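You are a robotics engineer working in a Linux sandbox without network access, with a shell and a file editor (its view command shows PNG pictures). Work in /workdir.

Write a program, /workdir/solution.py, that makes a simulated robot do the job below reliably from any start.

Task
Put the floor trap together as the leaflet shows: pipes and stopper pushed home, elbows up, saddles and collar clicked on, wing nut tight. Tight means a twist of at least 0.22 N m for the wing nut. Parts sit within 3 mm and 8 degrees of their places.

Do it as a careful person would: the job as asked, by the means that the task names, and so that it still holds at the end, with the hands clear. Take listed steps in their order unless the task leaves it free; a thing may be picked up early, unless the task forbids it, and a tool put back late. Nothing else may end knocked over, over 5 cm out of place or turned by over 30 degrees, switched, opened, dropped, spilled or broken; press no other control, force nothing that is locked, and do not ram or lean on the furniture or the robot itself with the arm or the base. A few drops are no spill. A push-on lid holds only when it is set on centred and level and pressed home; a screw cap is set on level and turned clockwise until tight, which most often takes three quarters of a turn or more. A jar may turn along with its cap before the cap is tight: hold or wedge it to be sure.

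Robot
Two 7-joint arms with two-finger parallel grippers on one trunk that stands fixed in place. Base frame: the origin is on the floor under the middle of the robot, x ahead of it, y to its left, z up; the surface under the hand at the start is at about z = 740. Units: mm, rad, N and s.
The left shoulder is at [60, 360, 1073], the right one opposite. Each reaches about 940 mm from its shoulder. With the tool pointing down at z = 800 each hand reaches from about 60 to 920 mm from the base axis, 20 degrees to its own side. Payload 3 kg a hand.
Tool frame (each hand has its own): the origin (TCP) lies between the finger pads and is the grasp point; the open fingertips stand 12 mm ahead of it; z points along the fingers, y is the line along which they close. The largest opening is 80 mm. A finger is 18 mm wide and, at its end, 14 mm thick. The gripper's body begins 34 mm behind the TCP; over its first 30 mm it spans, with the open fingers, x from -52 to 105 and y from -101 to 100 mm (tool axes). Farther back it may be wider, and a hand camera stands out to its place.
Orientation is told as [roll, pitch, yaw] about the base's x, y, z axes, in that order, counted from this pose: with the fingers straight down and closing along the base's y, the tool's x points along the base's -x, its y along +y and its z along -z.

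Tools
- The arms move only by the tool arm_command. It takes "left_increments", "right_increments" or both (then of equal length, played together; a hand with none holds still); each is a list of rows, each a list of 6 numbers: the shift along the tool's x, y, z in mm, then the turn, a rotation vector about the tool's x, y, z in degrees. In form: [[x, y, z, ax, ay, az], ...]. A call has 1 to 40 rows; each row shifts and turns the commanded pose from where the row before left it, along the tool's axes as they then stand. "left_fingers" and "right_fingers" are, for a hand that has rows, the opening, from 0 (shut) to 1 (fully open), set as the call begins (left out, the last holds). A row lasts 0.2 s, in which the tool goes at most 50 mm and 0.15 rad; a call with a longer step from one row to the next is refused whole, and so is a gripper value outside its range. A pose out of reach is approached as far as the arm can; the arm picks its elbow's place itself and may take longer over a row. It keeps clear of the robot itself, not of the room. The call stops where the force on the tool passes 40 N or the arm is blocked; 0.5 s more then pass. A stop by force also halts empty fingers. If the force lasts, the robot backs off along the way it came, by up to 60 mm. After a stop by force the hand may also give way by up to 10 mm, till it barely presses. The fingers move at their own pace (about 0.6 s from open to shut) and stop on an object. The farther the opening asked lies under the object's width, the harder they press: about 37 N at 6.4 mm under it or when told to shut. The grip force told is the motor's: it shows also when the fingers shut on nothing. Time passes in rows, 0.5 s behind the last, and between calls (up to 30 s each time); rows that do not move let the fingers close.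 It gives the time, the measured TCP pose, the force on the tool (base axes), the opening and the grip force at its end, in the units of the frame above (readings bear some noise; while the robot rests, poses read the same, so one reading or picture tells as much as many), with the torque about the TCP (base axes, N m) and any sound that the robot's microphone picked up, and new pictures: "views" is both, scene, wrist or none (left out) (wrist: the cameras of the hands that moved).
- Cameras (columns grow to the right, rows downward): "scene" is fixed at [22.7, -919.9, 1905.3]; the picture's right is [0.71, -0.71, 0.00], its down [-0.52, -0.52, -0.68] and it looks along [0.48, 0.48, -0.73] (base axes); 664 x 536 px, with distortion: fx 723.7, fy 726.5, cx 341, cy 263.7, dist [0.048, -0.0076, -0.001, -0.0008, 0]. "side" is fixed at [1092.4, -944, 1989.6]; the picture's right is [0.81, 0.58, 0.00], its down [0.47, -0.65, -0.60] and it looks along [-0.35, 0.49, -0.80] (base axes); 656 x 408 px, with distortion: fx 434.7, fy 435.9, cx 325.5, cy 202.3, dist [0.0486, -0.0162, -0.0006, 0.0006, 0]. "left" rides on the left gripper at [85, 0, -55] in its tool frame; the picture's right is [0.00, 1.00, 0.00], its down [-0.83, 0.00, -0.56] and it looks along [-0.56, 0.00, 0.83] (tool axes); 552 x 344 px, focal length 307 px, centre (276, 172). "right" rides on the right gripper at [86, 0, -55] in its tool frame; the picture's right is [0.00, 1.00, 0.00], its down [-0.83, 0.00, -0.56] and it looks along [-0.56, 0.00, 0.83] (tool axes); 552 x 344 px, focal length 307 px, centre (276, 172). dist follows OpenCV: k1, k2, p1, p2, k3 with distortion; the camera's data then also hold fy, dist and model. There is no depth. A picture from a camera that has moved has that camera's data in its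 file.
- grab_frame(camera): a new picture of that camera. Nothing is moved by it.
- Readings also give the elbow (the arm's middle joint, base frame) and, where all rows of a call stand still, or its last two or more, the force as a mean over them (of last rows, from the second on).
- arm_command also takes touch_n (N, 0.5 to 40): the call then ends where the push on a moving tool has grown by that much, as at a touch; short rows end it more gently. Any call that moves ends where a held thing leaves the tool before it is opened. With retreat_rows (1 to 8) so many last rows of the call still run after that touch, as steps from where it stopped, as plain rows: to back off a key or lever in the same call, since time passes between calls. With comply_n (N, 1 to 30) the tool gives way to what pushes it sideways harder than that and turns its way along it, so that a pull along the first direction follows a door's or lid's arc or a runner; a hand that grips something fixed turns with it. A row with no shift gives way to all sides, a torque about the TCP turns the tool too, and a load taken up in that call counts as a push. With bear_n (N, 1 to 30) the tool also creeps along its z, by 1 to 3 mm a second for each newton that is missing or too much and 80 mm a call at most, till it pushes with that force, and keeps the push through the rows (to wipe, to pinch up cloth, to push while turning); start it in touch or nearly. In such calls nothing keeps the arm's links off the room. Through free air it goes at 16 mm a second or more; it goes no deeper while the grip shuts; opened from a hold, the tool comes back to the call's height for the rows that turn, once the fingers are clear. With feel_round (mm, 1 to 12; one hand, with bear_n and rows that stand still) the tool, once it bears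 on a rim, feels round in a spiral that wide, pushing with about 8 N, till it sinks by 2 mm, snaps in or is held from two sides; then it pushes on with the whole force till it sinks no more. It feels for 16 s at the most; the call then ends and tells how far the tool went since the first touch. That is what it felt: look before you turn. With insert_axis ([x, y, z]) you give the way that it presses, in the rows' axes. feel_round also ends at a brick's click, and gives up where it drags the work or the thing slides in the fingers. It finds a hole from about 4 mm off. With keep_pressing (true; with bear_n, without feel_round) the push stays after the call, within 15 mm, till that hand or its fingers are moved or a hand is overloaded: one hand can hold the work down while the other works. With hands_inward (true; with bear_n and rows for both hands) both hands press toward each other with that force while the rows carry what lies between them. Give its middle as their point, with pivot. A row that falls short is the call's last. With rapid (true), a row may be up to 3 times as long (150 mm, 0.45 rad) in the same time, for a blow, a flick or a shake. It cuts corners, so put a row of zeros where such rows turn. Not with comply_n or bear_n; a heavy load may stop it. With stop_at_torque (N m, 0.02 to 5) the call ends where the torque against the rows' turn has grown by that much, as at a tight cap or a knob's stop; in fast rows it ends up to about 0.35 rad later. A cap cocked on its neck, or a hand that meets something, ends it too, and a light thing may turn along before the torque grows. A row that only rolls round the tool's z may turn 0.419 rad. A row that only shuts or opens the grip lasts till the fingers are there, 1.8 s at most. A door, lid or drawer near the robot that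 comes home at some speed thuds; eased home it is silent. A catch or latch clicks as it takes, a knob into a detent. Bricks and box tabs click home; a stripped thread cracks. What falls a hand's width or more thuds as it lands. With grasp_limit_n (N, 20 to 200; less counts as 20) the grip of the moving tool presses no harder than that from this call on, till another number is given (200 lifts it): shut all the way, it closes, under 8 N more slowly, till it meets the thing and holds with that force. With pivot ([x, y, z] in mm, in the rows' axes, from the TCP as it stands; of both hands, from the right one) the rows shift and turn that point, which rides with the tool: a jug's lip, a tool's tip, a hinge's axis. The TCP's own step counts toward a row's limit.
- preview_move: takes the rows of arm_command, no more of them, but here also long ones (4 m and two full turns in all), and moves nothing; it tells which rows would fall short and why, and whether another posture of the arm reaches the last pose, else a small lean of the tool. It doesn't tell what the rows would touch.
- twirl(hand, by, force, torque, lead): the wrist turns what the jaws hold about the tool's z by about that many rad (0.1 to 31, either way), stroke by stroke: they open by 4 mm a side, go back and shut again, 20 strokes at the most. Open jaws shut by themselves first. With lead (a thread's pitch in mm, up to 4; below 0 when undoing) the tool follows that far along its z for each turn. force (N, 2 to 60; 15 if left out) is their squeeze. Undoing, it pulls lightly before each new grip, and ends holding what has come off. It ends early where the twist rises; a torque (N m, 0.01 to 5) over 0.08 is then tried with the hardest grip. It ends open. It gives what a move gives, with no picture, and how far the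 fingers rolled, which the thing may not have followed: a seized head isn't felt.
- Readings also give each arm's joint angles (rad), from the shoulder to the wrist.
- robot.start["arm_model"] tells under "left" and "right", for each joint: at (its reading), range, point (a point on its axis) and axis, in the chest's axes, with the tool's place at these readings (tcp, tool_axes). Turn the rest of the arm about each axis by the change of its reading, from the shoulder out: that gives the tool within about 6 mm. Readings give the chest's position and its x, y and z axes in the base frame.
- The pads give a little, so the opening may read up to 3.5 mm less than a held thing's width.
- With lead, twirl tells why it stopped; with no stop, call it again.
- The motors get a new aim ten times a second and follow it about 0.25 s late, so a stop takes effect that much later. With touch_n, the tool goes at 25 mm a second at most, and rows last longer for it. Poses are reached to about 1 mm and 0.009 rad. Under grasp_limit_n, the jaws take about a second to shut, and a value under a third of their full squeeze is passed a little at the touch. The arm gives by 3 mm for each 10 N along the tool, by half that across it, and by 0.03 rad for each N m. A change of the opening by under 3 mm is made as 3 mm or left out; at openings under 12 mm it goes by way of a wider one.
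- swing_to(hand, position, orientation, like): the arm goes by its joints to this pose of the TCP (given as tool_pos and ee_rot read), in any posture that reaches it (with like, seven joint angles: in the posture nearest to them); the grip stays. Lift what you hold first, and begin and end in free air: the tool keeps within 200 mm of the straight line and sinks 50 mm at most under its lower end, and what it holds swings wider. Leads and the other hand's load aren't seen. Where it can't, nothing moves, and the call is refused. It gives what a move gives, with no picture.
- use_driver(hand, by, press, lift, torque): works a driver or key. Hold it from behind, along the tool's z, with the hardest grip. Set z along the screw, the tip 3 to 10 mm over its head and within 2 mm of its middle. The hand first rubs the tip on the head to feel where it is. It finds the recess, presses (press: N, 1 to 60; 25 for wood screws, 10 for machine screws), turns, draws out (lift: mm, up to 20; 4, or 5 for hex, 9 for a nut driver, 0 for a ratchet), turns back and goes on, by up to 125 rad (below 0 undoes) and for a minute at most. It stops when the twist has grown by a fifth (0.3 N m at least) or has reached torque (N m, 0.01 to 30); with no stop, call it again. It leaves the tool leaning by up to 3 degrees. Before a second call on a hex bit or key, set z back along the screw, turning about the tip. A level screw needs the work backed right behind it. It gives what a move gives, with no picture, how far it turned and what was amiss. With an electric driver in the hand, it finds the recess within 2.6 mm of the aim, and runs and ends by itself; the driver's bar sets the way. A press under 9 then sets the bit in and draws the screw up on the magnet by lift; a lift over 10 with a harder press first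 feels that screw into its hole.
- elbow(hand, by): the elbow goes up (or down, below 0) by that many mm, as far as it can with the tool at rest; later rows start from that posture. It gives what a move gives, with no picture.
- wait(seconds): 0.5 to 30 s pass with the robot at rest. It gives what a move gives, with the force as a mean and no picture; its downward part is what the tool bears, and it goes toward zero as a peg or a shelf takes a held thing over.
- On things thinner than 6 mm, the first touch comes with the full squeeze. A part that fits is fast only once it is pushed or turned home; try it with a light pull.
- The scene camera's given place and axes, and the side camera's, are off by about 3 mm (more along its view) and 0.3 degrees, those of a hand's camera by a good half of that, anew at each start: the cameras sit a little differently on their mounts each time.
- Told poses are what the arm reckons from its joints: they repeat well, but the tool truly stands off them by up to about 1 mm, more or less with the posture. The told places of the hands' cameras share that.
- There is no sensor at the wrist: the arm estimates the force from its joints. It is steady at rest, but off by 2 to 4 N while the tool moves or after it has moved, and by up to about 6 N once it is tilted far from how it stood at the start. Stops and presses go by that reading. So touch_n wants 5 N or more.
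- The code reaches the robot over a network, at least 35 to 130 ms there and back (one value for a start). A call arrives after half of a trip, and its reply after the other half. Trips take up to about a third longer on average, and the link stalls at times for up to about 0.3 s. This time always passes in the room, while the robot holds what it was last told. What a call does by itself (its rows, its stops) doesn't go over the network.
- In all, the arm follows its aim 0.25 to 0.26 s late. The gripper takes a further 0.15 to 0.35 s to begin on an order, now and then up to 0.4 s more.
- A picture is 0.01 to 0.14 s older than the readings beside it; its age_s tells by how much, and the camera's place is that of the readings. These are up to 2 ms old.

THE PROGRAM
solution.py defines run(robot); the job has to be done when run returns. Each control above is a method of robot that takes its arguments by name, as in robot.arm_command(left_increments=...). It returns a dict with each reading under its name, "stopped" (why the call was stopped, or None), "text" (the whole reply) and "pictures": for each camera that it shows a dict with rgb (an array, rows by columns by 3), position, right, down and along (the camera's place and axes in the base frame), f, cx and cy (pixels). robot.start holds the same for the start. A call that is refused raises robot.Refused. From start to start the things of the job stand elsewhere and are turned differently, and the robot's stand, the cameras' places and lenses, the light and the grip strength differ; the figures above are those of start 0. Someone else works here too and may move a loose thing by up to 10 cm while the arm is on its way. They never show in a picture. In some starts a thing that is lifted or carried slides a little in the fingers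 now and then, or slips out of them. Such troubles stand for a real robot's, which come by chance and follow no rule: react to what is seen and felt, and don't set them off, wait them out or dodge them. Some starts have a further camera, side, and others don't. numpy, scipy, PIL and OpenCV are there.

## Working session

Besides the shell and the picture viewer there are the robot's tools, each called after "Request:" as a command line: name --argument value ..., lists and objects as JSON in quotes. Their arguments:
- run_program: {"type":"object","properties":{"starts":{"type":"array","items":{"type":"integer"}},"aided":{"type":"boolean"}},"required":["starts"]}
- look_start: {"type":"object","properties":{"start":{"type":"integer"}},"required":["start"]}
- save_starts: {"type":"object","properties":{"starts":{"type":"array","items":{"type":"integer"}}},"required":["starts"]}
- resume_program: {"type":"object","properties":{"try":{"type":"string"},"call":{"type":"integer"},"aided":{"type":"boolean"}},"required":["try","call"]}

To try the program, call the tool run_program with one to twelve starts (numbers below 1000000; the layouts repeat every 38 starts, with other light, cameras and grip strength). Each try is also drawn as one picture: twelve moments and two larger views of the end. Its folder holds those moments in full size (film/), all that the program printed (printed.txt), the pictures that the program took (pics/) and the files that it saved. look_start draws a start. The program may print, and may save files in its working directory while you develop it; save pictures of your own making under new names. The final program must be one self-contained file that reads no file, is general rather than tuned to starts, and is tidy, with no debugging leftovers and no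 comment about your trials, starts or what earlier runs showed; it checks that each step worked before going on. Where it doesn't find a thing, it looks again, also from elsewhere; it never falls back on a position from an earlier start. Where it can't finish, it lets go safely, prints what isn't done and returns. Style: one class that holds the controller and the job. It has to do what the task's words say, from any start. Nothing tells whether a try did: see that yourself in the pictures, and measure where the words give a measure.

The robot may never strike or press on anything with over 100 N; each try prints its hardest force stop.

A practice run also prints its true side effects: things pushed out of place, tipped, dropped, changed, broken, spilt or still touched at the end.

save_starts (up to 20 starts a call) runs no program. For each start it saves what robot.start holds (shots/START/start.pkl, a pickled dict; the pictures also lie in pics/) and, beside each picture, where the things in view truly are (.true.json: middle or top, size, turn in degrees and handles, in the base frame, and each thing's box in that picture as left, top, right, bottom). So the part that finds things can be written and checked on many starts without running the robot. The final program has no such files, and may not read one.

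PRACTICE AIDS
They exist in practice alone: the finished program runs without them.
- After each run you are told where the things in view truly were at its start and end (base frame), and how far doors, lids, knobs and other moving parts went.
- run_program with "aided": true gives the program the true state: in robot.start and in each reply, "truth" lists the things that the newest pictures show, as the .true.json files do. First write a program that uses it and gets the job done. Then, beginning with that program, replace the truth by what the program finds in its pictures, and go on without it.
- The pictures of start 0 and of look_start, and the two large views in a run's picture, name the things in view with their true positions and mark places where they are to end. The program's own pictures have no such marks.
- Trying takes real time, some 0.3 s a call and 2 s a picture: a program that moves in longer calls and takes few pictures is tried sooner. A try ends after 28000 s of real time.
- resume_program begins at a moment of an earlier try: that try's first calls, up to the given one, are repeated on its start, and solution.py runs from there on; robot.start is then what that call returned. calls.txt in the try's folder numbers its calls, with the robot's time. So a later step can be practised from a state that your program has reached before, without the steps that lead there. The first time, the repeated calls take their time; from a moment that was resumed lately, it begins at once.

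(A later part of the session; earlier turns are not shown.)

```bash
cd /workdir && cat src/p6*.py
```

```text
# ---------------------------------------------------------------- room for the hand

FINE, ORIGIN, EXTENT = 2.0, np.array([350.0, -780.0]), (400, 780)  # the grid of the height maps
WIDENINGS = np.r_[2, 4:77:6]  # how far each height map spreads what stands on the table
HEADROOM = np.array([1, 3, 8, 12, 18])  # the margins over the first of them


def relief(solids):
    """Height maps of the table with these solids on it, one for each widening."""
    heights = np.full(EXTENT, TABLE, np.float32)
    for solid in solids:
        eye = solid.at[:3, 3] + 1e5 * Z
        rim = (outline([solid], eye, 10)[0][:, :2] - ORIGIN) / FINE
        (a, c), (b, d) = np.clip([rim.min(0) - 2, rim.max(0) + 4], 0, EXTENT).astype(int)
        rays = lattice(ORIGIN[0] + FINE * np.arange(a, b), ORIGIN[1] + FINE * np.arange(c, d), [TABLE]) - eye
        tops = eye[2] + rays[:, 2] * first_hit([solid], eye, rays, -0.5) - 0.5
        heights[a:b, c:d] = np.maximum(heights[a:b, c:d], tops.reshape(b - a, d - c))
    maps = [heights]
    for step in np.diff(WIDENINGS, prepend=0) / FINE:
        disc = np.hypot(*np.ogrid[-step:step + 1, -step:step + 1]) < step + 0.3
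        maps.append(cv2.dilate(maps[-1], disc.astype(np.uint8)))
    return np.stack(maps[1:])


def cells_under(points):
    cells = np.clip((points[..., :2] - ORIGIN) / FINE + 0.5, 0, np.subtract(EXTENT, 1))
    return np.moveaxis(cells.astype(np.int32), -1, 0)


def headroom(ground, points, margins):
    return points[..., 2] - ground[(margins, *cells_under(points))] - HEADROOM[margins]


def crowding(ground, points, margins):
    """A cost for each row of points: endless where one is within its margin, and growing with those within the next."""
    near = np.sum(headroom(ground, points, margins + 1) < 0, -1)
    return np.where(headroom(ground, points, margins).min(-1) < 0, np.inf, np.log1p(near) / 3)


def crust(low, high, spacing=12):
    """Points all over the faces of a box."""
    points = lattice(*(np.linspace(a, b, 2 + int((b - a) / spacing)) for a, b in zip(low, high)))
    return points[np.any(np.isclose(points, low) | np.isclose(points, high), 1)]


def body_points():
    """The gripper's body, the box on its back, the camera and its stalk."""
    body = crust((-17, -101, -100), (17, 101, -34))
    body[:, 0] *= np.interp(body[:, 2], (-100, -34), (1.8, 1))
    return np.vstack([body, crust((-52, -18, -80), (-30, 18, -44)), crust((72, -13, -82), (108, 13, -47)),
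                      np.linspace((25, 0, -88), (75, 0, -64), 5)])


BODY, FINGERS = body_points(), outline(finger_solids(2), -1000 * Z, 6)[0]


def finger_points(width):
    return FINGERS + np.multiply.outer(np.asarray(width) / 2 - 1, np.sign(FINGERS) * Y)


def hand_points(tools, *widths):
    """Points on the hand, with its fingers at each of these widths, and the margin that each needs."""
    points = np.concatenate([np.broadcast_to(BODY, (len(tools), *BODY.shape)), *map(finger_points, widths)], 1)
    margins = 1 * (np.arange(points.shape[1]) < len(BODY))
    return points @ tools[:, :3, :3].transpose(0, 2, 1) + tools[:, None, :3, 3], margins


def arm_balls(chain, joints):
    """The middles and radii of balls that fill the last link, the wrist and the forearm."""
    tools, points, axes = forward(chain, joints)
    elbow, wrist, inward = points[:, 3], points[:, 5], -axes[:, 5] * np.sign(chain.points[0, 1])
    middles = [tools[:, :3] @ (0, y, z, 1) for y, z in ((-62, -128), (0, -135), (0, -165), (0, -200), (0, -245))]
    middles += [wrist + inward * out + (elbow - wrist) * back for out, back in
                ((-10, 0), (30, 0), (70, 0), (70, 0.1), (62, 0.2), (50, 0.3), (32, 0.42), (10, 0.55))]
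    return np.stack(middles, 1), np.array([26] + [45] * 4 + [56] * 8)


def arm_room(ground, middles, radii):
    """How far the nearest of each row of balls is from what stands on the table."""
    above = np.maximum(middles[..., 2] - ground[(slice(None), *cells_under(middles))], 0)
    return (np.hypot(above, np.r_[0, WIDENINGS[:-1]][:, None, None]).min(0) - radii).min(-1)


# ---------------------------------------------------------------- choosing grips and ways

WEIGHT = float(__import__('os').environ.get('WEIGHT', 50))
SWERVES = np.vstack([lattice((0,), (0, 6, -6, 12, -12, 19, -19), (0, 0.5, -0.5, 1, -1)),  # roll, yaw and offset
                     lattice((8, -8, 15, -15), (0, 9, -9, 18, -18), (0, 0.7, -0.7))])


def grips_of(kind):
    """The tool's poses, in the part's frame, at which shut fingers meet the part at one of its pinches alone."""
    if kind.grips is None:
        grips = [Record(**vars(p), tool=p.frame @ turn(Y, lean) @ DOWN @ turn(Z, flip) @ shift(z=-PAD))
                 for p in kind.pinches for lean in range(0, 360, 5 if kind.slides else 10) for flip in (0, 180)]
        grips = [g for g in grips if distance(kind.solids, apply(g.tool, finger_points(g.width))).min() > -0.8]
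        for grip in grips:
            seen = apply(inverse(grip.tool @ CAMERA), kind.points)
            grip.cost += 1 - np.mean(np.all(np.abs(seen[:, :2]) < seen[:, 2:] * (0.9, 0.56), 1))
        kind.grips = Record(**{name: np.array([getattr(g, name) for g in grips])
                               for name in ("tool", "width", "opening", "cost")})
    return kind.grips


def similar_grips(kind, index):
    tools = grips_of(kind).tool
    return (norm((tools - tools[index])[:, :3, 3]) < 9) & (norm((tools - tools[index])[:, :3, 2]) < 0.3)


def leaning(tools):
    return np.degrees(np.arccos(np.clip(-tools[..., 2, 2], -1, 1)))


def own_costs(kind, pose):
    """For each grip, the cost of the hand's lean and of its passing the part itself, straight down or up."""
    key = tuple(pose[2, :3].round(2) + 0.0)
    if key not in kind.own_costs:
        grips, raised = grips_of(kind), shift(*([700, 0, 1000] - pose[:3, 3])) @ pose
        tools = raised @ grips.tool
        costs = crowding(relief(placed(kind.solids, raised)), *hand_points(tools, grips.opening))
        kind.own_costs[key] = np.where(leaning(tools) < 85, 0.3 * costs + (leaning(tools) / 30) ** 2, np.inf)
    return kind.own_costs[key]


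def tool_costs(chain, tools, ground, *widths):
    """For each of the tool's poses, the cost of how near the arm comes to its limits and to the things."""
    costs = np.full(len(tools), np.inf)
    near = np.flatnonzero(norm(tools[:, :3] @ (0, 0, -207, 1) - chain.points[0]) < 815)
    for part in np.array_split(near, 1 + len(near) // 500):
        costs[part] = crowding(ground, *hand_points(tools[part], *(width[part] for width in widths)))
    free = np.flatnonzero(np.isfinite(costs))
    for part in np.array_split(free, 1 + len(free) // 1000) if len(free) else ():
        joints, reached = postures(chain, tools[part])
        strain = np.interp(joints[:, 3], (0.58, 0.7, 0.95), (8, 0.75, 0)) + 0.2 * joints[:, 4] ** 2
        room = arm_room(ground, *arm_balls(chain, joints))
        costs[part] += np.where(reached & (room > 1), strain + np.interp(room, (1, 8, 16), (15, 2, 0)), np.inf)
    return costs


def holding_costs(chain, kind, poses, wanted, ground):
    """The cost of holding a part at each of these poses (rows) by each of the wanted grips (columns)."""
    grips = grips_of(kind)
    costs = np.where(wanted, [own_costs(kind, pose) for pose in poses], np.inf)
    row, column = np.nonzero(np.isfinite(costs))
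    tools = poses[row] @ grips.tool[column]
    costs[row, column] += tool_costs(chain, tools, ground, grips.opening[column], grips.width[column])
    return costs


def cost_of(leg):
    return leg.cost


def cheapest(costs, count):
    return np.isfinite(costs) & (np.argsort(np.argsort(costs)) < count)


def swerved(tools, openings, swerve):
    """The tool's poses and openings, askew and off centre. The shutting fingers draw a light part into line."""
    offsets = swerve[2] * (80 - openings) / 2
    turned = turn(Z, swerve[1]) @ tools @ turn(X, swerve[0])
    turned[..., 3] += (tools - turned) @ (0, 0, PAD, 1) + turned[..., 1] * offsets[..., None]
    return turned, openings + 2 * np.abs(offsets)


def taking_costs(chains, kind, pose, ground):
    """The cost of taking a part where it rests, for each swerve, arm and grip; swerves are tried only when needed."""
    grips, own = grips_of(kind), own_costs(kind, pose)
    costs = np.full((len(SWERVES), len(chains), len(own)), np.inf)
    costs[0] = [holding_costs(chain, kind, pose[None], True, ground)[0] for chain in chains]
    if kind.slides and costs.min() > 5:
        ground, able = np.maximum(ground, relief(placed(kind.solids, pose))), np.isfinite(own)
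        for row, swerve in zip(costs[1:], SWERVES[1:]):
            if not swerve[0] or costs.min() > 12:
                tools, openings = swerved(pose @ grips.tool[able], grips.opening[able], swerve)
                extra = own[able] + abs(swerve[0]) / 2 + abs(swerve[1]) / 4 + (openings - grips.opening[able]) / 12
                row[:, able] = [tool_costs(chain, tools, ground, openings) + extra for chain in chains]
    return costs + grips.cost


def seating_costs(chains, goal, ground):
    """The cost of bringing a part home, for each arm, seat and grip."""
    grips, entries = grips_of(goal.kind), shift(*-goal.way * (goal.depth + 8)) @ goal.seats
    apt = (leaning(goal.seats[:, None] @ grips.tool) <= goal.lean) & (grips.width <= goal.span)
    seats = [holding_costs(chain, goal.kind, goal.seats, apt, ground) for chain in chains]
    entries = [holding_costs(chain, goal.kind, entries, np.isfinite(costs), ground)
               for chain, costs in zip(chains, seats)]
    return np.maximum(seats, entries) + np.c_[goal.costs] + grips.cost


def stretches(goals):
    """The solids of these goals' parts, both in their seats and just before them."""
    return [solid for goal in goals for back in (0, goal.depth + 8)
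            for solid in placed(goal.kind.solids, shift(*-goal.way * back) @ goal.seats[0])]


def remaining(goal, pose):
    """How far a part at this pose still has to go along its goal's way, and how far beside that way it is."""
    offset = goal.seats[0, :3, 3] - goal.drop * Z - pose[:3, 3]
    return offset @ goal.way, norm(np.cross(offset, goal.way))


def inserted(goal, thing):
    """By how much a part is past the point where its goal's way begins; 0 if it is not on that way."""
    short, beside = remaining(goal, thing.pose)
    on_the_way = thing.kind is goal.kind and beside < 12 and short > -6
    return max(0, goal.depth + goal.drop + 8 - short) if on_the_way else 0


def gap_to(solids, thing):
    return distance(solids, apply(thing.pose, thing.kind.points)).min()


def hazard(trap, ways):
    """A cost for each row of points that a part is carried along: for the floor, the pot and the nooks under it."""
    edge, offset = np.maximum(inset(BENCH, trap, ways), 0), apply(inverse(trap), ways)[..., :2]
    risk = np.exp(-edge / (0.7 * (ways[..., 2] - TABLE) + 10)) + np.interp(norm(offset - (170, 0)), (40, 110), (0.4, 0))
    risk += np.interp(norm(offset), (40, 70, 130, 190), (0.5, 0.15, 0.1, 0.03))
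    return np.sum((risk[..., 1:] + risk[..., :-1]) * norm(np.diff(ways, axis=-2)), -1) / WEIGHT


def exposure(trap, ground, starts, ends):
    """The hazard of carrying a part straight from these points to those."""
    ways = np.linspace(starts, ends, 16, axis=-2)
    ways[..., 2] = np.maximum(ground[(4, *cells_under(ways))] + 26, TABLE + 60)
    return hazard(trap, ways)


def airways(chain, joints, start, target, points, ground, lanes):
    """Ways on which the tool takes these points of its own over all that is known: the one that the joints go by
    themselves, and those that the arm can follow if the tool keeps to a lane, at no less than this x."""
    joints = np.linspace(joints, postures(chain, [target])[0][0], 24)
    plain, (balls, radii) = forward(chain, joints)[0], arm_balls(chain, joints)
    misses = np.linspace(difference(plain[0], start), difference(plain[-1], target), len(plain))
    plain = plain @ np.array([nudge(miss) for miss in misses])
    gone = np.r_[0, np.cumsum(norm(np.diff(plain[:, :2, 3], axis=0)))]
    for lane in (0, *lanes):
        bow, tools = np.outer(np.clip(lane - plain[:, 0, 3], 0, np.minimum(gone, gone[-1] - gone)), X), plain.copy()
        tools[:, :3, 3] += bow
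        spots, middles = np.array([apply(tool, points) for tool in tools]), balls + bow[:, None]
        room = np.min([headroom(ground, spots, 4).min(1) - 8, spots[..., 2].min(1) - TABLE - 60,
                       (middles[..., 2] - radii - ground[(-2, *cells_under(middles))]).min(1) - 10], 0)
        level = np.linspace(start[2, 3], target[2, 3], len(tools))
        needed = np.pad(np.maximum(tools[:, 2, 3] - room, level), 1, "edge")
        tools[:, 2, 3] = np.minimum(np.maximum.accumulate(needed)[2:], np.maximum.accumulate(needed[::-1])[:1:-1])
        angles, reached = postures(chain, tools)
        if not lane or reached.all() and angles[1:-1, 3].min() > 0.8 and np.abs(angles - joints).max() < 0.7:
            yield tools


def best_leg(thing, takes, gives, ends, last):
    """The cheapest arm, grip and end to bring a part to."""
    totals = takes.min(0)[:, None] + gives
    arm, end, grip = np.unravel_index(totals.argmin(), totals.shape)
    return Record(thing=thing, cost=totals[arm, end, grip], arm=arm, grip=grip, end=ends[end], last=last, tow=None,
                  stroke=None, swerve=SWERVES[takes[:, arm, grip].argmin()])


def detour(chains, thing, takes, gives, stops, tolls, ground, choice=24):
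    """The first leg of the cheapest way home by one or more of the stops; so many grips of each sort are tried."""
    kind, grips, gives = thing.kind, grips_of(thing.kind), gives + thing.shunned
    lies, bare = shift(700, 0, TABLE) @ kind.lies, relief([])
    alone = sum(crowding(bare, *hand_points(pose @ grips.tool, grips.opening)) + own_costs(kind, pose) for pose in lies)
    wanted = [cheapest(take, choice) | cheapest(give, choice) | cheapest(alone + grips.cost, choice)
              for take, give in zip(takes.min(0), gives)]
    holds = np.array([holding_costs(chain, kind, stops, tried, ground) for chain, tried in zip(chains, wanted)]) + 2
    for _ in range(3):
        onward = np.c_[(holds + gives[:, None]).min((0, 2))]
        gives = np.minimum(gives, (holds + onward).min(1) + grips.cost + thing.shunned)
    return best_leg(thing, takes, holds + onward + np.c_[tolls] + 2 * thing.stops, stops, False)


def free_stops(kind, trap, ground, lies=None, count=14):
    """Poses, spread over the bench, at which a part can be set down clear of all else, on the board or beside it."""
    lies = [yaw @ resting for resting in (kind.lies if lies is None else lies) for yaw in turns(Z, 30)]
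    lies = np.array([shift(*-middle_of(kind, lie)[:2]) @ lie for lie in lies])
    shadows = np.array([apply(lie, kind.points[::3]) * (1, 1, 0) for lie in lies])
    spots = lattice(np.arange(460, 860, 20.0), np.arange(-600, 601, 20.0), [TABLE])
    spots = spots[inset(BENCH, trap, spots) > 72]
    edges = np.array([inset(KINDS["trap"].solids[0], trap, shadows + spot) for spot in spots])
    raised = inset(KINDS["trap"].solids[0], trap, spots) > 0
    spots[:, 2] += BOARD * raised
    fits = np.where(raised[:, None], edges.min(2) > 3, edges.max(2) < -15)
    fits &= [headroom(ground, shadows + spot, 2).min(1) > -HEADROOM[2] - 1 for spot in spots]
    around = np.minimum(spots[:, 2] - ground[(slice(None), *cells_under(spots))], 0).mean(0)
    merit, stops = fits.mean(1) + around / 50 - spots[:, 0] / 500 + np.minimum(inset(BENCH, trap, spots), 130) / 100, []
    for _ in range(count):
        best = np.argmax(np.where(fits.any(1), merit, -np.inf))
        stops += list(shift(*spots[best]) @ lies[fits[best]])
        fits[norm(spots - spots[best]) < 90] = False
    return np.array(stops)


def ledges(trap, ground):
    """Poses in which the baffle lies flat on the board with its tab over the rim, where slanting fingers get at it."""
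    baffle, board = KINDS["baffle"], KINDS["trap"].solids[0]
    poses = np.array([trap @ turn(Z, heading(normal)) @ shift(offset - 58, along) @ baffle.lies[0]
                      for normal, offset in zip(board.normals, board.offsets) for along in range(-150, 151, 30)])
    return poses[[headroom(ground, apply(pose, baffle.points), 2).min() > -HEADROOM[2] - 1
                  and inset(board, trap, apply(pose, 15 * Z)) > 40 for pose in poses]]


def righting(chains, thing, takes, trap, ground):
    """The leg that tips a fallen part as far towards a way of resting as one grip allows."""
    kind, up = thing.kind, thing.pose[2, :3]
    for share in (0.85, 0.7, 0.55, 0.4, 0):
        ups = [apply(turn(unit(np.cross(up, aim)), share * angle(up, aim)), up) for aim in kind.lies[:, 2, :3]]
        stops = free_stops(kind, trap, ground, [lie(kind, tipped) for tipped in ups], 6)
        holds = np.array([holding_costs(chain, kind, stops, np.isfinite(take), ground)
                          for chain, take in zip(chains, takes.min(0))])
        leg = best_leg(thing, takes, holds + np.c_[off_rest(kind, stops)] / 10, stops, False)
        if leg.cost < 40:
            break
    return leg


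def hauling(chains, ring, thing, ground):
    """Where to set a ring over a part, and by how much to draw it then so that a hand gets at the part."""
    points, middle = apply(thing.pose, thing.kind.points), middle_of(thing.kind, thing.pose)
    spots = lattice(*[np.arange(-28, 29, 2.0)] * 2, [0]) + (*middle[:2], points[:, 2].min() + 5)
    spots = spots[norm((points[::3] - spots[:, None])[..., :2]).max(1) < 48]
    around, best = np.maximum(ground, relief(placed(thing.kind.solids, thing.pose))), Record(cost=np.inf)
    for length, way in product((150, 115, 80), turns(Z, 15)[:, :3, 0]) if len(spots) else ():
        track = np.vstack([ring.points[::4] + gone * way for gone in np.linspace(0, length, 6)])
        clear = spots[headroom(ground, track + spots[:, None], 0).min(1) > 0]
        if len(clear):
            ends, drawn = shift(*clear[np.argmax(clear @ way)]) @ turns(Z, 20), shift(*(length - 10) * way) @ thing.pose
            costs = np.array([holding_costs(chain, ring, ends, True, around) for chain in chains])
            costs += [holding_costs(chain, ring, shift(*length * way) @ ends, np.isfinite(cost), ground)
                      for chain, cost in zip(chains, costs)]
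            if costs.min() < best.cost:
                costs += taking_costs(chains, thing.kind, drawn, ground).min()
                tow = Record(cost=costs.min(), costs=costs, ends=ends, haul=length * way, load=thing)
                best = min(best, tow, key=cost_of)
    return best


def shut_hands(*angles):
    """The tool at each yaw, lean and roll, and the points on its shut fingers."""
    tools = np.array([turn(Z, yaw) @ turn(Y, lean) @ turn(X, roll) @ DOWN for yaw, lean, roll in product(*angles)])
    return tools, np.array([apply(tool, finger_points(0)) for tool in tools])


def behind(points, track, ground):
    """Poses of the tool from which the shut fingers push a part along a track, and the cost of each."""
    way, middle, low, high = unit(track[-1, 0]), points.mean(0), points[:, 2].min(), points[:, 2].max()
    tools, tips = shut_hands(heading(way) + np.arange(0, 360, 30), range(-45, 46, 15), [0])
    front = np.where(tips[..., 2] < tips[..., 2].min(1, keepdims=True) + high - low, tips @ way, -99).max(1)
    rear = ((points - middle) @ way)[np.abs((points - middle) @ np.cross(way, Z)) < 16].min()
    tools[:, :3, 3] = middle * (1, 1, 0) + np.outer(rear - front - 5, way)
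    tips += tools[:, None, :3, 3]
    tools[:, 2, 3] = 0.5 - headroom(ground, tips + (track - track[0])[:, None], 0).min((0, 2))
    tools[:, 2, 3] = np.maximum(tools[:, 2, 3], low + 1.5 - tips[..., 2].min(1))
    low_enough = tools[:, 2, 3] + tips[..., 2].min(1) < (low + 2 * high) / 3
    return tools, np.where(low_enough, (leaning(tools) / 30) ** 2 + np.abs(tools[:, :3, 1] @ way), np.inf)


def crests(thing):
    """Points spread over the top of a part, and how steeply it falls away around each."""
    points = apply(thing.pose, thing.kind.points)
    xs, ys = (np.arange(low - 4, high + 6, 2.0) for low, high in zip(points.min(0)[:2], points.max(0)))
    spots, eye = lattice(xs, ys, [TABLE]), points.mean(0) + 1e5 * Z
    spots[:, 2] = eye[2] - (eye[2] - TABLE) * np.minimum(first_hit(placed(thing.kind.solids, thing.pose), eye, spots - eye), 1)
    falls = spots[:, 2] - cv2.erode(spots[:, 2].reshape(len(xs), -1), np.ones((5, 5))).ravel()
    high = [k for k in np.argsort(falls) if spots[k, 2] > spots[:, 2].max() - 2]
    spread = np.take(high, np.unique(spots[high, :2] // 10, axis=0, return_index=True)[1])
    return spots[spread], falls[spread]


def atop(chains, thing, around):
    """Poses of the tool at which the shut fingertips all but touch the top of a part, and the cost of each."""
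    spots, falls = crests(thing)
    tools, tips = shut_hands(range(0, 360, 10), range(-72, 73, 6), (0, 10, -10, 20, -20))
    tools[:, :3, 3] = 4 * Z - [row[row[:, 2] < row[:, 2].min() + 0.5].mean(0) for row in tips]
    poses = np.concatenate([shift(*spot) @ tools for spot in spots])
    costs = 4 + np.repeat(np.minimum(falls, 10), len(tools)) + (leaning(poses) / 45) ** 2 + 4 * np.abs(poses[:, 2, 1])
    room = np.min([tool_costs(chain, poses, around, np.zeros(len(poses))) for chain in chains], 0)
    good = cheapest(costs + room, 150)
    return poses[good], costs[good]


def shoving(chains, thing, trap, ground):
    """The leg on which the shut fingers push a part along the bench, or drag it by its top, to where a hand gets at it."""
    points = apply(thing.pose, thing.kind.points)
    around, best = np.maximum(ground, relief(placed(thing.kind.solids, thing.pose))), Record(cost=np.inf)
    snug, (drags, strains) = np.minimum(headroom(ground, points, 1), 0) - 2, atop(chains, thing, around)
    for length, way in product((150, 110, 75, 40), turns(Z, 15)[:, :3, 0]):
        track = np.multiply.outer(np.linspace(8, length, 8), way)[:, None]
        if (headroom(ground, points + track, 0) < snug).any() or inset(BENCH, trap, points + track[-1]).min() < 50:
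            continue
        pushes, efforts = behind(points, track, ground)
        tools, extra = np.vstack([pushes, drags]), np.r_[efforts, strains]
        costs = extra + length / 40 + np.array([
            np.max([tool_costs(chain, shift(*gone * way) @ tools, ground if gone else around, np.zeros(len(tools)))
                    for gone in np.linspace(0, length, 4)], 0) for chain in chains])
        arm, k = np.unravel_index(costs.argmin(), costs.shape)
        if costs[arm, k] < best.cost:
            end = shift(*(length - 5) * way) @ thing.pose
            cost = costs[arm, k] + taking_costs(chains, thing.kind, end, ground).min()
            leg = Record(thing=thing, cost=cost, arm=arm, end=end, start=tools[k], stroke=length * way,
                         drags=k >= len(pushes))
            best = min(best, leg, key=cost_of)
    return best


def pressing(chains, goal, pose, ground):
    """The arm and the tool's pose with which the fingertips touch a part at its anvil, and what that costs."""
    around = shift(*(pose - goal.seats[0])[:3, 3]) @ goal.seats @ shift(*goal.anvil)
    tools = [at @ turn(Y, lean) @ DOWN @ flip for at in around for lean in range(-60, 61, 15) for flip in turns(Z, 180)]
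    tools = np.array([tool @ shift(-9 * np.sign((goal.way @ tool[:3, 0]).round(1)), 0, -12) for tool in tools])
    spread = np.full(len(tools), float(goal.spread))
    costs = [tool_costs(chain, shift(*-6 * goal.way) @ tools, ground, spread) for chain in chains]
    costs += angle(tools[:, :3, 2], goal.way) / 30
    arm, best = np.unravel_index(costs.argmin(), costs.shape)
    return Record(arm=arm, tool=tools[best], cost=costs[arm, best])
```

```bash
cd /workdir && cat src/p7*.py
```

```text
# ---------------------------------------------------------------- the controller and the job

LANES = int(__import__('os').environ.get('LANES', 1))
HOVER = 100.0  # how far over a grip the hand looks at the part
FOUND, SURE = 0.45, 0.66  # the scores at which a thing counts as seen, and as seen beyond doubt
PITCH, TWIST = 1.25, 0.5  # the nut's thread in mm, and the twist in N m that it has to withstand, with room to spare
SURVEY = [  # the x, y, z, yaw and pitch from which the left hand looks over the bench; the right mirrors it
    (540, 420, 1080, 0, 18), (720, 480, 1070, 0, 15), (720, 500, 1060, -90, 10), (690, 250, 1060, 75, 10),
    (720, 130, 1070, 0, 15), (540, 120, 1080, 0, 18)]


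class Setback(Exception):
    """A move went wrong in a way that a new look and another try may mend."""


class Mishap(Setback):
    """A setback by which other things may have been moved: a part fell, or the hand met something."""


class Impasse(Exception):
    """The job cannot go on."""


class FloorTrap:
    """Finds the trap and its parts with the hands' cameras and puts them together in the leaflet's order."""

    def __init__(self, robot):
        self.robot, self.readings = robot, dict(robot.start)
        self.arms = [Record(hand=hand, side=side, chain=arm_chain(robot.start, hand), bias=np.eye(4), camera=CAMERA,
                            wood=None, held=None, grip=None, width=0.0, opening=80.0, parked=False)
                     for hand, side in (("right", -1), ("left", 1))]
        self.chains = [arm.chain for arm in self.arms]
        for arm in self.arms:
            arm.aim = self.told(arm)
        self.trap, self.goals, self.last, self.doubtful = None, leaflet_steps(), None, []
        self.snapped = self.popped = False
        self.fixed, self.things = [box(420, 1100, -700, 700, 0, TABLE + 200)], []
        self.ground = relief(self.fixed)

    # ------------------------------------------------------------ readings and plain moves

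    def reading(self, arm, name):
        return np.array(self.readings[f"{arm.hand}_{name}"])

    def told(self, arm):
        pose = shift(*self.reading(arm, "tool_pos"))
        pose[:3, :3] = Rotation.from_euler("xyz", self.reading(arm, "ee_rot")).as_matrix()
        return pose @ DOWN

    def tool(self, arm):
        """Where the fingers truly are."""
        return arm.bias @ self.told(arm)

    def aimed(self, arm):
        """Where the fingers are told to be."""
        return arm.bias @ arm.aim

    def command(self, arm, name, **arguments):
        """Makes one call; tells whether it ran to its end."""
        self.readings.update(getattr(self.robot, name)(**arguments))
        arm.parked = False
        sounds = [line for line in self.readings["text"].split("\n") if line.startswith("heard")]
        self.snapped |= any("snap" in line or "click" in line for line in sounds)
        self.popped |= any("pop" in line for line in sounds)
        whole = not self.readings["stopped"] and "out of reach" not in self.readings["text"]
        if not whole:
            arm.aim = self.told(arm)
        left = "left the tool" in (self.readings["stopped"] or "")
        if arm.held and (left or self.reading(arm, "gripper_width") < max(2.0, 0.5 * arm.width)):
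            thing, arm.held = arm.held, None
            thing.pose, thing.lost = self.tool(arm) @ inverse(arm.grip), True
            self.fingers(arm, arm.opening)
            raise Mishap(f"the {thing.name} slipped out of the fingers")
        return whole

    def move(self, arm, *poses, pace=40.0, spin=8.0, **options):
        """Leads the fingers straight from pose to pose, so many mm and degrees a row; tells whether they got there."""
        rows = []
        for pose in poses:
            start = arm.aim
            whole = difference(start, inverse(arm.bias) @ pose)
            count = int(np.ceil(max(norm(whole[:3]) / pace, norm(whole[3:]) / spin, 1)))
            for share in np.arange(1, count + 1) / count:
                row = difference(arm.aim, start @ nudge(share * whole))
                rows.append([*row[:3].round(1).tolist(), *row[3:].round(2).tolist()])
                arm.aim = arm.aim @ nudge(rows[-1])
        return all(self.command(arm, "arm_command", **{f"{arm.hand}_increments": rows[k:k + 40]}, **options)
                   for k in range(0, len(rows), 40))

    def glide(self, arm, *poses, **options):
        """A move that nothing should be in the way of."""
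        if not self.move(arm, *poses, **options):
            raise (Mishap if self.readings["stopped"] else Setback)(f"the {arm.hand} hand did not get through")

    def fingers(self, arm, opening):
        rows = {f"{arm.hand}_increments": [[0.0] * 6] * 4, f"{arm.hand}_fingers": float(opening) / 80}
        self.command(arm, "arm_command", **rows)

    def lift(self, arm, height):
        self.glide(arm, shift(z=height) @ self.aimed(arm), pace=20)

    def descend(self, arm, pose):
        """Takes the hand sideways till it is over a pose, and then gently down to it."""
        self.glide(arm, shift(z=max(0, self.aimed(arm)[2, 3] - pose[2, 3])) @ pose, pose, pace=5, touch_n=12)

    def release(self, arm, opening):
        """Takes the strain off the part and lets go of it."""
        thing, arm.held = arm.held, None
        thing.pose = self.tool(arm) @ inverse(arm.grip)
        self.move(arm, self.tool(arm))
        self.fingers(arm, opening)

    def free(self, arm):
        """Raises an empty hand gently, with another opening of the fingers whenever they catch on something."""
        for opening in (80, arm.opening, 80):
            self.move(arm, shift(z=60) @ self.tool(arm), pace=5, touch_n=15)
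            if not self.readings["stopped"]:
                return
            self.fingers(arm, opening)
        raise Impasse(f"the {arm.hand} hand is caught")

    def travel(self, arm, target):
        for other in self.arms:
            if other is not arm:
                self.park(other)
        self.cruise(arm, target)

    def cruise(self, arm, target):
        """Takes the hand up, over all that is known along a way that its joints can follow, and down to a pose."""
        arm.aim, pace = self.told(arm), 20 if arm.held else 40
        self.glide(arm, *self.airway(arm, self.reading(arm, "joint angles"), self.tool(arm), target,
                                     self.reading(arm, "gripper_width")), pace=pace)
        self.straighten(arm)
        self.glide(arm, target, pace=25)

    def airway(self, arm, joints, start, target, width):
        """The way for the tool; with a part, the one that keeps it best over the open bench."""
        points = np.vstack([BODY, finger_points(width)])
        if not arm.held:
            return next(airways(arm.chain, joints, start, target, points, self.ground, ()))
        load, lanes = apply(inverse(arm.grip), arm.held.kind.points), self.trap[0, 3] + np.arange(-120, 90, 30) * LANES
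        ways = np.array([*airways(arm.chain, joints, start, target, np.vstack([points, load]), self.ground, lanes if LANES else ())])
        loads = load @ ways[..., :3, :3].swapaxes(-1, -2) + ways[..., None, :3, 3]
        self.risks = hazard(self.trap, np.dstack([loads[..., :2].mean(2), loads[..., 2].min(2)])) * WEIGHT / 50
        return ways[np.argmin(self.risks)]

    def straighten(self, arm):
        """Brings the elbow to where the planner takes it to be."""
        joints, reached = postures(arm.chain, [arm.aim])
        if reached[0] and np.abs(joints[0] - self.reading(arm, "joint angles")).max() > 0.2:
            angles = Rotation.from_matrix((arm.aim @ DOWN)[:3, :3]).as_euler("xyz")
            with suppress(self.robot.Refused):
                self.command(arm, "swing_to", hand=arm.hand, position=arm.aim[:3, 3].tolist(),
                             orientation=angles.tolist(), like=joints[0].tolist())

    def park(self, arm):
        if not arm.parked:
            self.cruise(arm, shift(380, 500 * arm.side, 1090) @ DOWN)
            arm.parked = True

    # ------------------------------------------------------------ looking

    def look(self, arm):
        self.command(arm, "grab_frame", camera=arm.hand)
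        picture = self.readings["pictures"][arm.hand]
        view = make_view(picture, self.tool(arm), arm.camera, self.reading(arm, "gripper_width"))
        view.wood = arm.wood
        return view

    def looks(self, arm, tools):
        """Pictures from those of these poses that the hand gets to."""
        views = []
        for tool, reached in zip(tools, postures(arm.chain, tools)[1]):
            with suppress(Setback):
                if reached:
                    self.travel(arm, tool)
                    views.append(self.look(arm))
        return views

    def overview(self, arm, offset=0.0):
        return self.looks(arm, [shift(x + offset, arm.side * (y + offset), z) @ turn(Z, arm.side * yaw + offset)
                                @ turn(Y, pitch) @ DOWN for x, y, z, yaw, pitch in SURVEY])

    def circle(self, arm, point, away, yaws):
        """Pictures of a point from several sides, each with the hand as upright as its reach allows."""
        outward = unit(np.cross(point - arm.chain.points[0], Z))
        tools = []
        for yaw in yaws:
            tries = [turn(outward, lean) @ turn(Z, arm.side * yaw) @ DOWN for lean in (0, 15, 30, 45)]
            tries = np.array([shift(*(point - apply(tool @ CAMERA, away * Z))) @ tool for tool in tries])
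            costs = tool_costs(arm.chain, tries, self.ground + 25, np.full(len(tries), 80.0))
            tools += [tool for tool, cost in zip(tries, costs) if cost < 4][:1]
        return self.looks(arm, tools) if tools else []

    def solids(self, *without):
        things = [thing for thing in self.things if not thing.lost and all(thing is not other for other in without)]
        return [solid for thing in things for solid in placed(thing.kind.solids, thing.pose)]

    def scenery(self, *without):
        """What may hide a part: the trap without its board, and the other things."""
        return placed(KINDS["trap"].solids[1:], self.trap) + self.solids(*without)

    def map_without(self, *things):
        self.ground = relief(self.fixed + self.solids(*things))
        return self.ground

    def find_trap(self):
        """Finds the trap and, by looking at it from all round, how each camera and each hand truly sits."""
        for arm in self.arms:
            self.park(arm)
        views = {arm.hand: [] for arm in self.arms}
        for offset in (0, 30, -30):
            for arm in self.arms:
                views[arm.hand] += self.overview(arm, offset)
                self.park(arm)
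                arm.wood = wood_tones(views[arm.hand])
                for view in views[arm.hand]:
                    view.wood = arm.wood
            found = search(KINDS["trap"], sum(views.values(), []), [], [], {0: np.ones(CELLS, bool)})
            if found and found[0].score > 0.22:
                break
        else:
            raise Setback("the trap is nowhere to be seen")
        rough = found[0].pose
        self.ground = relief([box(-200, 200, -600, 600, 0, 80, rough), box(-60, 60, -60, 60, 0, 170, rough),
                              box(200, 470, -330, 380, 0, 255, rough @ shift(90))])
        for arm in self.arms:
            views[arm.hand] += self.circle(arm, apply(rough, 50 * Z), 290, (70, 20, -35, -90, -135, -180))
            arm.camera, seen = calibrate(views[arm.hand], rough)
            self.park(arm)
            self.trap = shift(z=TABLE + BOARD - seen[2, 3]) @ seen if self.trap is None else self.trap
            arm.bias = self.trap @ inverse(seen)
            for view in views[arm.hand]:
                view.pose, view.fingers = arm.bias @ view.tool @ arm.camera, placed(view.fingers, arm.bias)
        self.fixed = placed(KINDS["trap"].solids, self.trap)
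        for goal in self.goals:
            goal.seats, goal.way = self.trap @ goal.seats, self.trap[:3, :3] @ goal.way
        return sum(views.values(), [])

    def search(self, kind, views, count=1, fallen=False, near=None):
        """Where these views show things of a kind on the bench or the board, anywhere or near a point."""
        on_board = inset(KINDS["trap"].solids[0], self.trap, SPOTS)
        allowed = inset(BENCH, self.trap, SPOTS) > 0
        allowed &= SPOTS[..., 0] < 1020 if near is None else norm((SPOTS - near)[..., :2]) < 220
        floors = {0: allowed & (on_board < 25), BOARD: allowed & (on_board > -10)}
        return search(kind, views, self.scenery(), self.scenery(), floors, count, fallen)

    def search_trap(self, kind, views):
        """Where these views show a part that has fallen into its seat, or that lies on the trap in any other way."""
        tops = relief(self.scenery())[(4, *cells_under(SPOTS))] - TABLE
        near = norm(SPOTS - self.trap[:3, 3]) < 200
        floors = {floor: near & (tops > floor) for floor in range(12, 160, 12)}
        alike = self.solids(*(thing for thing in self.things if thing.kind.colour != kind.colour))
        seats = [shift(*-back * goal.way) @ goal.seats[0] for goal in self.goals if goal.kind is kind
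                 for back in np.arange(-goal.drop, goal.depth + 1, 5)]
        return search(kind, views, self.scenery(), alike, floors, 1, True, seats)

    def take_stock(self):
        views = self.find_trap()
        self.things = [Record(name=name, kind=kind, pose=None, goal=None, lost=True, loose=bool(kind.pinches),
                              judged=None, sought=0, shunned=0, stops=0)
                       for name, kind in KINDS.items() if name != "trap" for _ in range(kind.count)]
        for least, kind in product((SURE - 0.1, FOUND), KINDS.values()):
            while lost := [thing for thing in self.things if thing.kind is kind and thing.lost]:
                places = [found for found in self.search(kind, views, len(lost)) if found.score > least]
                for thing, found in zip(lost, places):
                    thing.pose, thing.lost = found.pose, False
                if not places:
                    break
        for thing in self.things:
            if not thing.lost and np.allclose(thing.pose[2], (shift(z=TABLE) @ thing.kind.rests[0])[2]):
                self.fixed += placed(thing.kind.holder, thing.pose @ inverse(thing.kind.rests[0]))
        if self.things[0].lost:
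            self.fixed.append(box(290, 470, -330, 380, 0, 255, self.trap))

    def surround(self, point):
        """Close pictures of a point from all round."""
        arm = self.arms[int(point[1] > 0)]
        self.map_without()
        self.fingers(arm, 80)
        return self.circle(arm, point, 330, (60, -20, -100, -170))

    def leads(self, thing):
        """Where a lost part may be: where it was, and what looks at the trap and over the whole bench suggest."""
        fallen = thing.pose is not None
        if fallen:
            yield thing.pose
            if views := self.surround(apply(self.trap, 60 * Z)):
< truncated lines 291-470 >
....chain.axes[6] @ arm.chain.tool[:3, 2]), [self.twist(arm)]

        def roll(degrees, rise=0.0, **options):
            nut, shares = self.aimed(arm) @ inverse(grip), np.linspace(0, 1, 2 + int(abs(degrees) / 20))[1:]
            poses = [shift(*nut[:3, 3] + share * rise * Z) @ turn(Z, -share * degrees) @ shift(*-nut[:3, 3]) @ nut
                     for share in shares]
            return self.move(arm, *(pose @ grip for pose in poses), spin=20, **options)

        for _ in range(30):
            stroke = max(0, 90 + sense * np.degrees(arm.chain.limits[6].mean() - self.reading(arm, "joint angles")[6]))
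            sink = min(PITCH * stroke / 360, height - lowest)
            if stroke > 10 and not roll(stroke, -sink, stop_at_torque=0.35):
                for _ in range(24):
                    roll(4)
                    if all(self.twist(arm) - np.median(idle) > TWIST for _ in range(4)):
                        return True
            arm.held, height = None, height - sink
            self.fingers(arm, arm.opening)
            idle.append(self.reading(arm, "wrist_torque")[2])
            roll(-180, height - self.aimed(arm)[2, 3])
            self.fingers(arm, 0)
            arm.held = thing
        return False

    def press(self, thing, goal):
        """Presses a part home with the fingertips; returns the arm that is over it afterwards, if one gets there."""
        plan = pressing(self.chains, goal, thing.pose, self.map_without())
        if not np.isfinite(plan.cost):
            return None
        arm, start = self.arms[plan.arm], shift(*-10 * goal.way) @ plan.tool
        end = shift(*remaining(goal, thing.pose)[0] * goal.way) @ plan.tool
        self.fingers(arm, goal.spread)
        self.travel(arm, shift(z=40) @ start)
        self.descend(arm, start)
        self.move(arm, end, pace=2, touch_n=7)
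        self.push(arm, goal.way, shift(*6 * goal.way) @ end, 34 if goal.snaps else max(goal.force, 12) + 6)
        self.move(arm, start, pace=5)
        self.lift(arm, 70)
        return arm

    def shortfall(self, arm, thing, goal):
        """Looks how far a part that was let go is from home. One that is not on its way in counts as loose again."""
        kind, others = thing.kind, self.scenery(thing)
        for closely in (False, True):
            views = self.surround(thing.pose[:3, 3]) if closely else [self.look(arm)]
            found = max((fit(kind.solids, thing.pose, thing.pose, [leeway] * 6, views, others)
                         for leeway in (2, 5)[:1 + closely]), key=lambda found: found.quality)
            short, beside = remaining(goal, found.pose)
            if found.quality > 0.33 and beside < 3.5 and short < 0.7 * goal.depth + 2:
                thing.pose = found.pose if short > 1.5 else thing.pose
                return short
        thing.loose = thing.lost = True
        raise Setback(f"the {thing.name} is not in its place")

    def fit_in(self, arm, goal, seat):
        """Brings the held part to its seat and pushes it in."""
        self.snapped = False
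        for _ in range(3):
            end = self.line_up(arm, goal, seat) @ arm.grip
            if self.enter(arm, goal, end):
                self.push(arm, goal.way, end, goal.force)
                return
        raise Setback(f"the {goal.name} does not go in")

    def secure(self, arm, goal):
        """Lets go of a part that is held in its seat, and makes sure that it is fast; tells whether it is."""
        thing, tight = arm.held, goal.threaded and self.screw(arm)
        self.release(arm, arm.opening)
        home = shift(z=-goal.drop) @ least_turned((goal.seats[:, None] @ goal.kind.twins).reshape(-1, 4, 4), thing.pose)
        thing.pose[:3, 3], thing.goal, thing.loose = home[:3, 3], goal, False
        self.lift(arm, 70)
        for pressed in (False, True):
            if tight or goal.snaps and self.snapped:
                thing.pose = home
                return True
            if self.shortfall(arm, thing, goal) < (2.8 if pressed else 1.6) and not (goal.snaps or goal.threaded):
                return True
            if not (pressed or goal.threaded):
                arm = self.press(thing, goal) or arm
        if goal.refits == 3:
            return False
        thing.loose, goal.refits = True, goal.refits + 1
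        raise Setback(f"the {goal.name} is not fast")

    def mend(self):
        """After something has popped off: looks at all that had snapped in, and presses home again what has moved."""
        self.popped = False
        for thing in [thing for thing in self.things if thing.goal and thing.goal.snaps and not thing.loose]:
            views, others = self.surround(thing.pose[:3, 3]), self.scenery(thing)
            starts = [shift(*-back * thing.goal.way) @ thing.pose for back in (0, 6, 12, 18)]
            found = max((fit(thing.kind.solids, pose, pose, [2.5] * 6, views, others) for pose in starts),
                        key=lambda found: found.quality)
            if found.quality > 0.33 and remaining(thing.goal, found.pose)[0] > 1.6:
                home, thing.pose, self.snapped = thing.pose, found.pose, False
                self.press(thing, thing.goal)
                thing.pose = home
                if not self.snapped:
                    self.doubtful.append(thing.name)

    # ------------------------------------------------------------ the job

    def loose(self, point, name=None):
        """The parts that lie about, of one kind or of any, the nearest to a point first."""
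        things = [thing for thing in self.things if thing.loose and not thing.lost and name in (None, thing.name)]
        return sorted(things, key=lambda thing: norm(middle_of(thing.kind, thing.pose)[:2] - point[:2]))

    def takes(self, thing, *without):
        return taking_costs(self.chains, thing.kind, thing.pose, self.map_without(thing, *without)) + thing.shunned

    def tolls(self, thing, stops, end):
        """What each of the stops adds to the hazard of a part's way to an end."""
        start, end, stops = middle_of(thing.kind, thing.pose), end[:3, 3], stops[:, :3, 3]
        first, second, direct = (exposure(self.trap, self.ground, *pair) for pair in ((start, stops), (stops, end), (start, end)))
        return first + second - direct

    def aside(self, thing, *without):
        """The leg to a stop where a part is in no one's way and can still be taken when the rest is built."""
        takes = self.takes(thing, *without)
        later = relief(self.fixed + self.solids(thing) + stretches(self.goals))
        stops = [stop for stop in free_stops(thing.kind, self.trap, later)
                 if norm(stop[:2, 3] - thing.pose[:2, 3]) > 80 and norm(stop[:2, 3] - self.trap[:2, 3]) > 240]
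        if not stops or not np.isfinite(takes).any():
            return Record(cost=np.inf)
        goal = next(goal for goal in self.goals if goal.kind is thing.kind)
        gives = seating_costs(self.chains, goal, self.ground).min(1)
        stops = np.array(stops)
        return detour(self.chains, thing, takes, gives, stops, self.tolls(thing, stops, goal.seats[0]), later)

    def route(self, thing, ends, costs, *without):
        """The next leg of a part's way to one of these ends: the last, if that is easy, or else one to a stop."""
        takes = self.takes(thing, *without)
        leg = best_leg(thing, takes, costs, ends, True)
        if leg.cost > 7 and np.isfinite(takes).any():
            stops, choice = free_stops(thing.kind, self.trap, self.ground), 24
            if thing.name == "baffle":
                stops, choice = np.vstack([stops, ledges(self.trap, self.ground)]), 150
            tolls = self.tolls(thing, stops, ends[0])
            leg = min(leg, detour(self.chains, thing, takes, costs.min(1), stops, tolls, self.ground, choice), key=cost_of)
        return leg

    def homeward(self, thing, goal, *without):
        costs = seating_costs(self.chains, goal, self.map_without(thing, *without))
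        return self.route(thing, goal.seats, costs, *without)

    def in_the_way(self):
        """A part that a pipe would run into, or that would be hard to take once the trap is built, if there is one."""
        built = self.fixed + self.solids(*self.loose(self.trap[:3, 3]))
        for thing in self.loose(self.trap[:3, 3]):
            gap = gap_to(stretches(self.goals), thing)
            if thing.kind is not self.goals[0].kind and thing.judged is not thing.pose and gap < 150:
                last = max(k for k, goal in enumerate(self.goals) if goal.kind is thing.kind)
                before = [s for goal in self.goals[:last] for s in placed(goal.kind.solids, goal.seats[0])]
                now, then = (taking_costs(self.chains, thing.kind, thing.pose, relief(built + more)).min()
                             for more in ([], before))
                if gap < 8 or then > max(min(now, 18) + 2, 5):
                    return thing
                thing.judged = thing.pose
        return None

    def fetching(self, thing, *without):
        """The collar's next leg on its way to draw a part nearer."""
        for collar in self.loose(self.trap[:3, 3], "collar"):
            tow = hauling(self.chains, collar.kind, thing, self.map_without(collar, thing, *without))
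            if np.isfinite(tow.cost):
                leg = self.route(collar, tow.ends, tow.costs)
                leg.tow = tow
                return leg
        return Record(cost=np.inf)

    def pushing(self, thing, *without):
        return shoving(self.chains, thing, self.trap, self.map_without(thing, *without))

    def cleared(self, thing, planner):
        """A part's leg by this planner or, if a neighbour is much in its way, the leg that moves the neighbour."""
        leg = planner(thing)
        if leg.cost > 25:
            for other in self.loose(middle_of(thing.kind, thing.pose))[1:4]:
                eased = planner(thing, other).cost < min(leg.cost - 15, 99)
                if eased and np.isfinite((away := self.aside(other)).cost):
                    return away
        return leg

    def unblock(self, thing, planner):
        """The next leg for a part that may be hard to get at; it may have to be righted, fetched or shoved first."""
        leg = self.cleared(thing, planner)
        if leg.cost > 40 and off_rest(thing.kind, thing.pose) > 20:
            leg = min(leg, righting(self.chains, thing, self.takes(thing), self.trap, self.ground), key=cost_of)
        if leg.cost > 40:
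            leg = min(leg, self.cleared(thing, self.fetching), key=cost_of)
        if not np.isfinite(leg.cost) and (push := self.cleared(thing, self.pushing)).cost < self.takes(thing).min():
            return push
        return leg

    def choose(self, goal):
        """The next leg towards a goal."""
        while thing := self.in_the_way():
            if np.isfinite((leg := self.unblock(thing, self.aside)).cost):
                return leg
            thing.judged = thing.pose
        legs, things = [], sorted(self.loose(goal.seats[0, :3, 3], goal.name), key=lambda thing: thing is not self.last)
        blocking = [[part for part in things if gap_to(stretches(goals), part) < 8] for goals in ([goal], self.goals)]
        for thing in blocking[0] or blocking[1] or things:
            legs.append(self.homeward(thing, goal))
            if legs[-1].cost < 25:
                return legs[-1]
        for thing in [leg.thing for leg in sorted(legs, key=cost_of)]:
            if np.isfinite((leg := self.unblock(thing, lambda part, *more: self.homeward(part, goal, *more))).cost):
                return leg
        raise Impasse(f"no grip leads the {goal.name} to its place")

    def advance(self, goal):
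        """Carries out one leg towards a goal; tells whether the goal is reached."""
        for thing in self.things:
            needed = thing.kind is goal.kind and not self.loose(goal.seats[0, :3, 3], goal.name)
            if thing.loose and thing.lost and thing.sought <= needed:
                self.seek(thing)
        if not self.loose(goal.seats[0, :3, 3], goal.name):
            raise Impasse(f"no {goal.name} is to be seen")
        leg = self.choose(goal)
        arm, thing, self.last = self.arms[leg.arm], leg.thing, leg.thing
        if leg.stroke is not None:
            self.shove(arm, leg)
            return False
        try:
            if not self.take(thing, leg):
                return False
            came = self.withdraw(arm, goal)
            if came and (leg.tow or not leg.last):
                if leg.last:
                    self.haul(arm, leg)
                self.set_down(arm, thing.pose if leg.last else leg.end)
                thing.judged, thing.stops = leg.end if leg.tow else None, thing.stops + 1
                return False
            if came:
                self.fit_in(arm, goal, leg.end)
            if not self.secure(arm, goal):
                self.doubtful.append(goal.name)
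            return True
        except Setback:
            if not thing.lost:
                thing.shunned = thing.shunned + 4 * similar_grips(thing.kind, leg.grip)
                thing.lost = thing.loose and arm.held is None
            raise

    def recover(self):
        """Sets down what is held, where it was taken or else where it is, and raises the hands."""
        for arm in self.arms:
            with suppress(Setback):
                if arm.held:
                    self.set_down(arm, arm.held.pose)
            with suppress(Setback):
                if arm.held:
                    self.move(arm, shift(z=TABLE - self.tool(arm)[2, 3]) @ self.tool(arm), pace=5, touch_n=8)
                    arm.held.lost = True
                    self.release(arm, arm.opening)
            if self.tool(arm)[2, 3] < TABLE + 200:
                self.free(arm)

    def achieve(self, goal):
        for _ in range(16):
            try:
                if self.popped:
                    self.mend()
                if self.advance(goal):
                    return
            except (Setback, self.robot.Refused) as setback:
                print(f"Trying again: {setback}.")
                self.recover()
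                if isinstance(setback, Mishap):
                    self.review()
        raise Impasse(f"the {goal.name} could not be fitted")

    def assemble(self):
        try:
            self.take_stock()
            while self.goals:
                self.achieve(self.goals[0])
                self.goals.pop(0)
            if self.popped:
                self.mend()
        except (Setback, Impasse, self.robot.Refused) as reason:
            print(f"Stopping: {reason}.")
        for arm in self.arms:
            with suppress(Setback):
                self.park(arm)
        undone = [f"{name} (not surely fast)" for name in self.doubtful] + [goal.name for goal in self.goals]
        print("Not done: " + ", ".join(undone) if undone else "The floor trap is put together.")


def run(robot):
    FloorTrap(robot).assemble()
```

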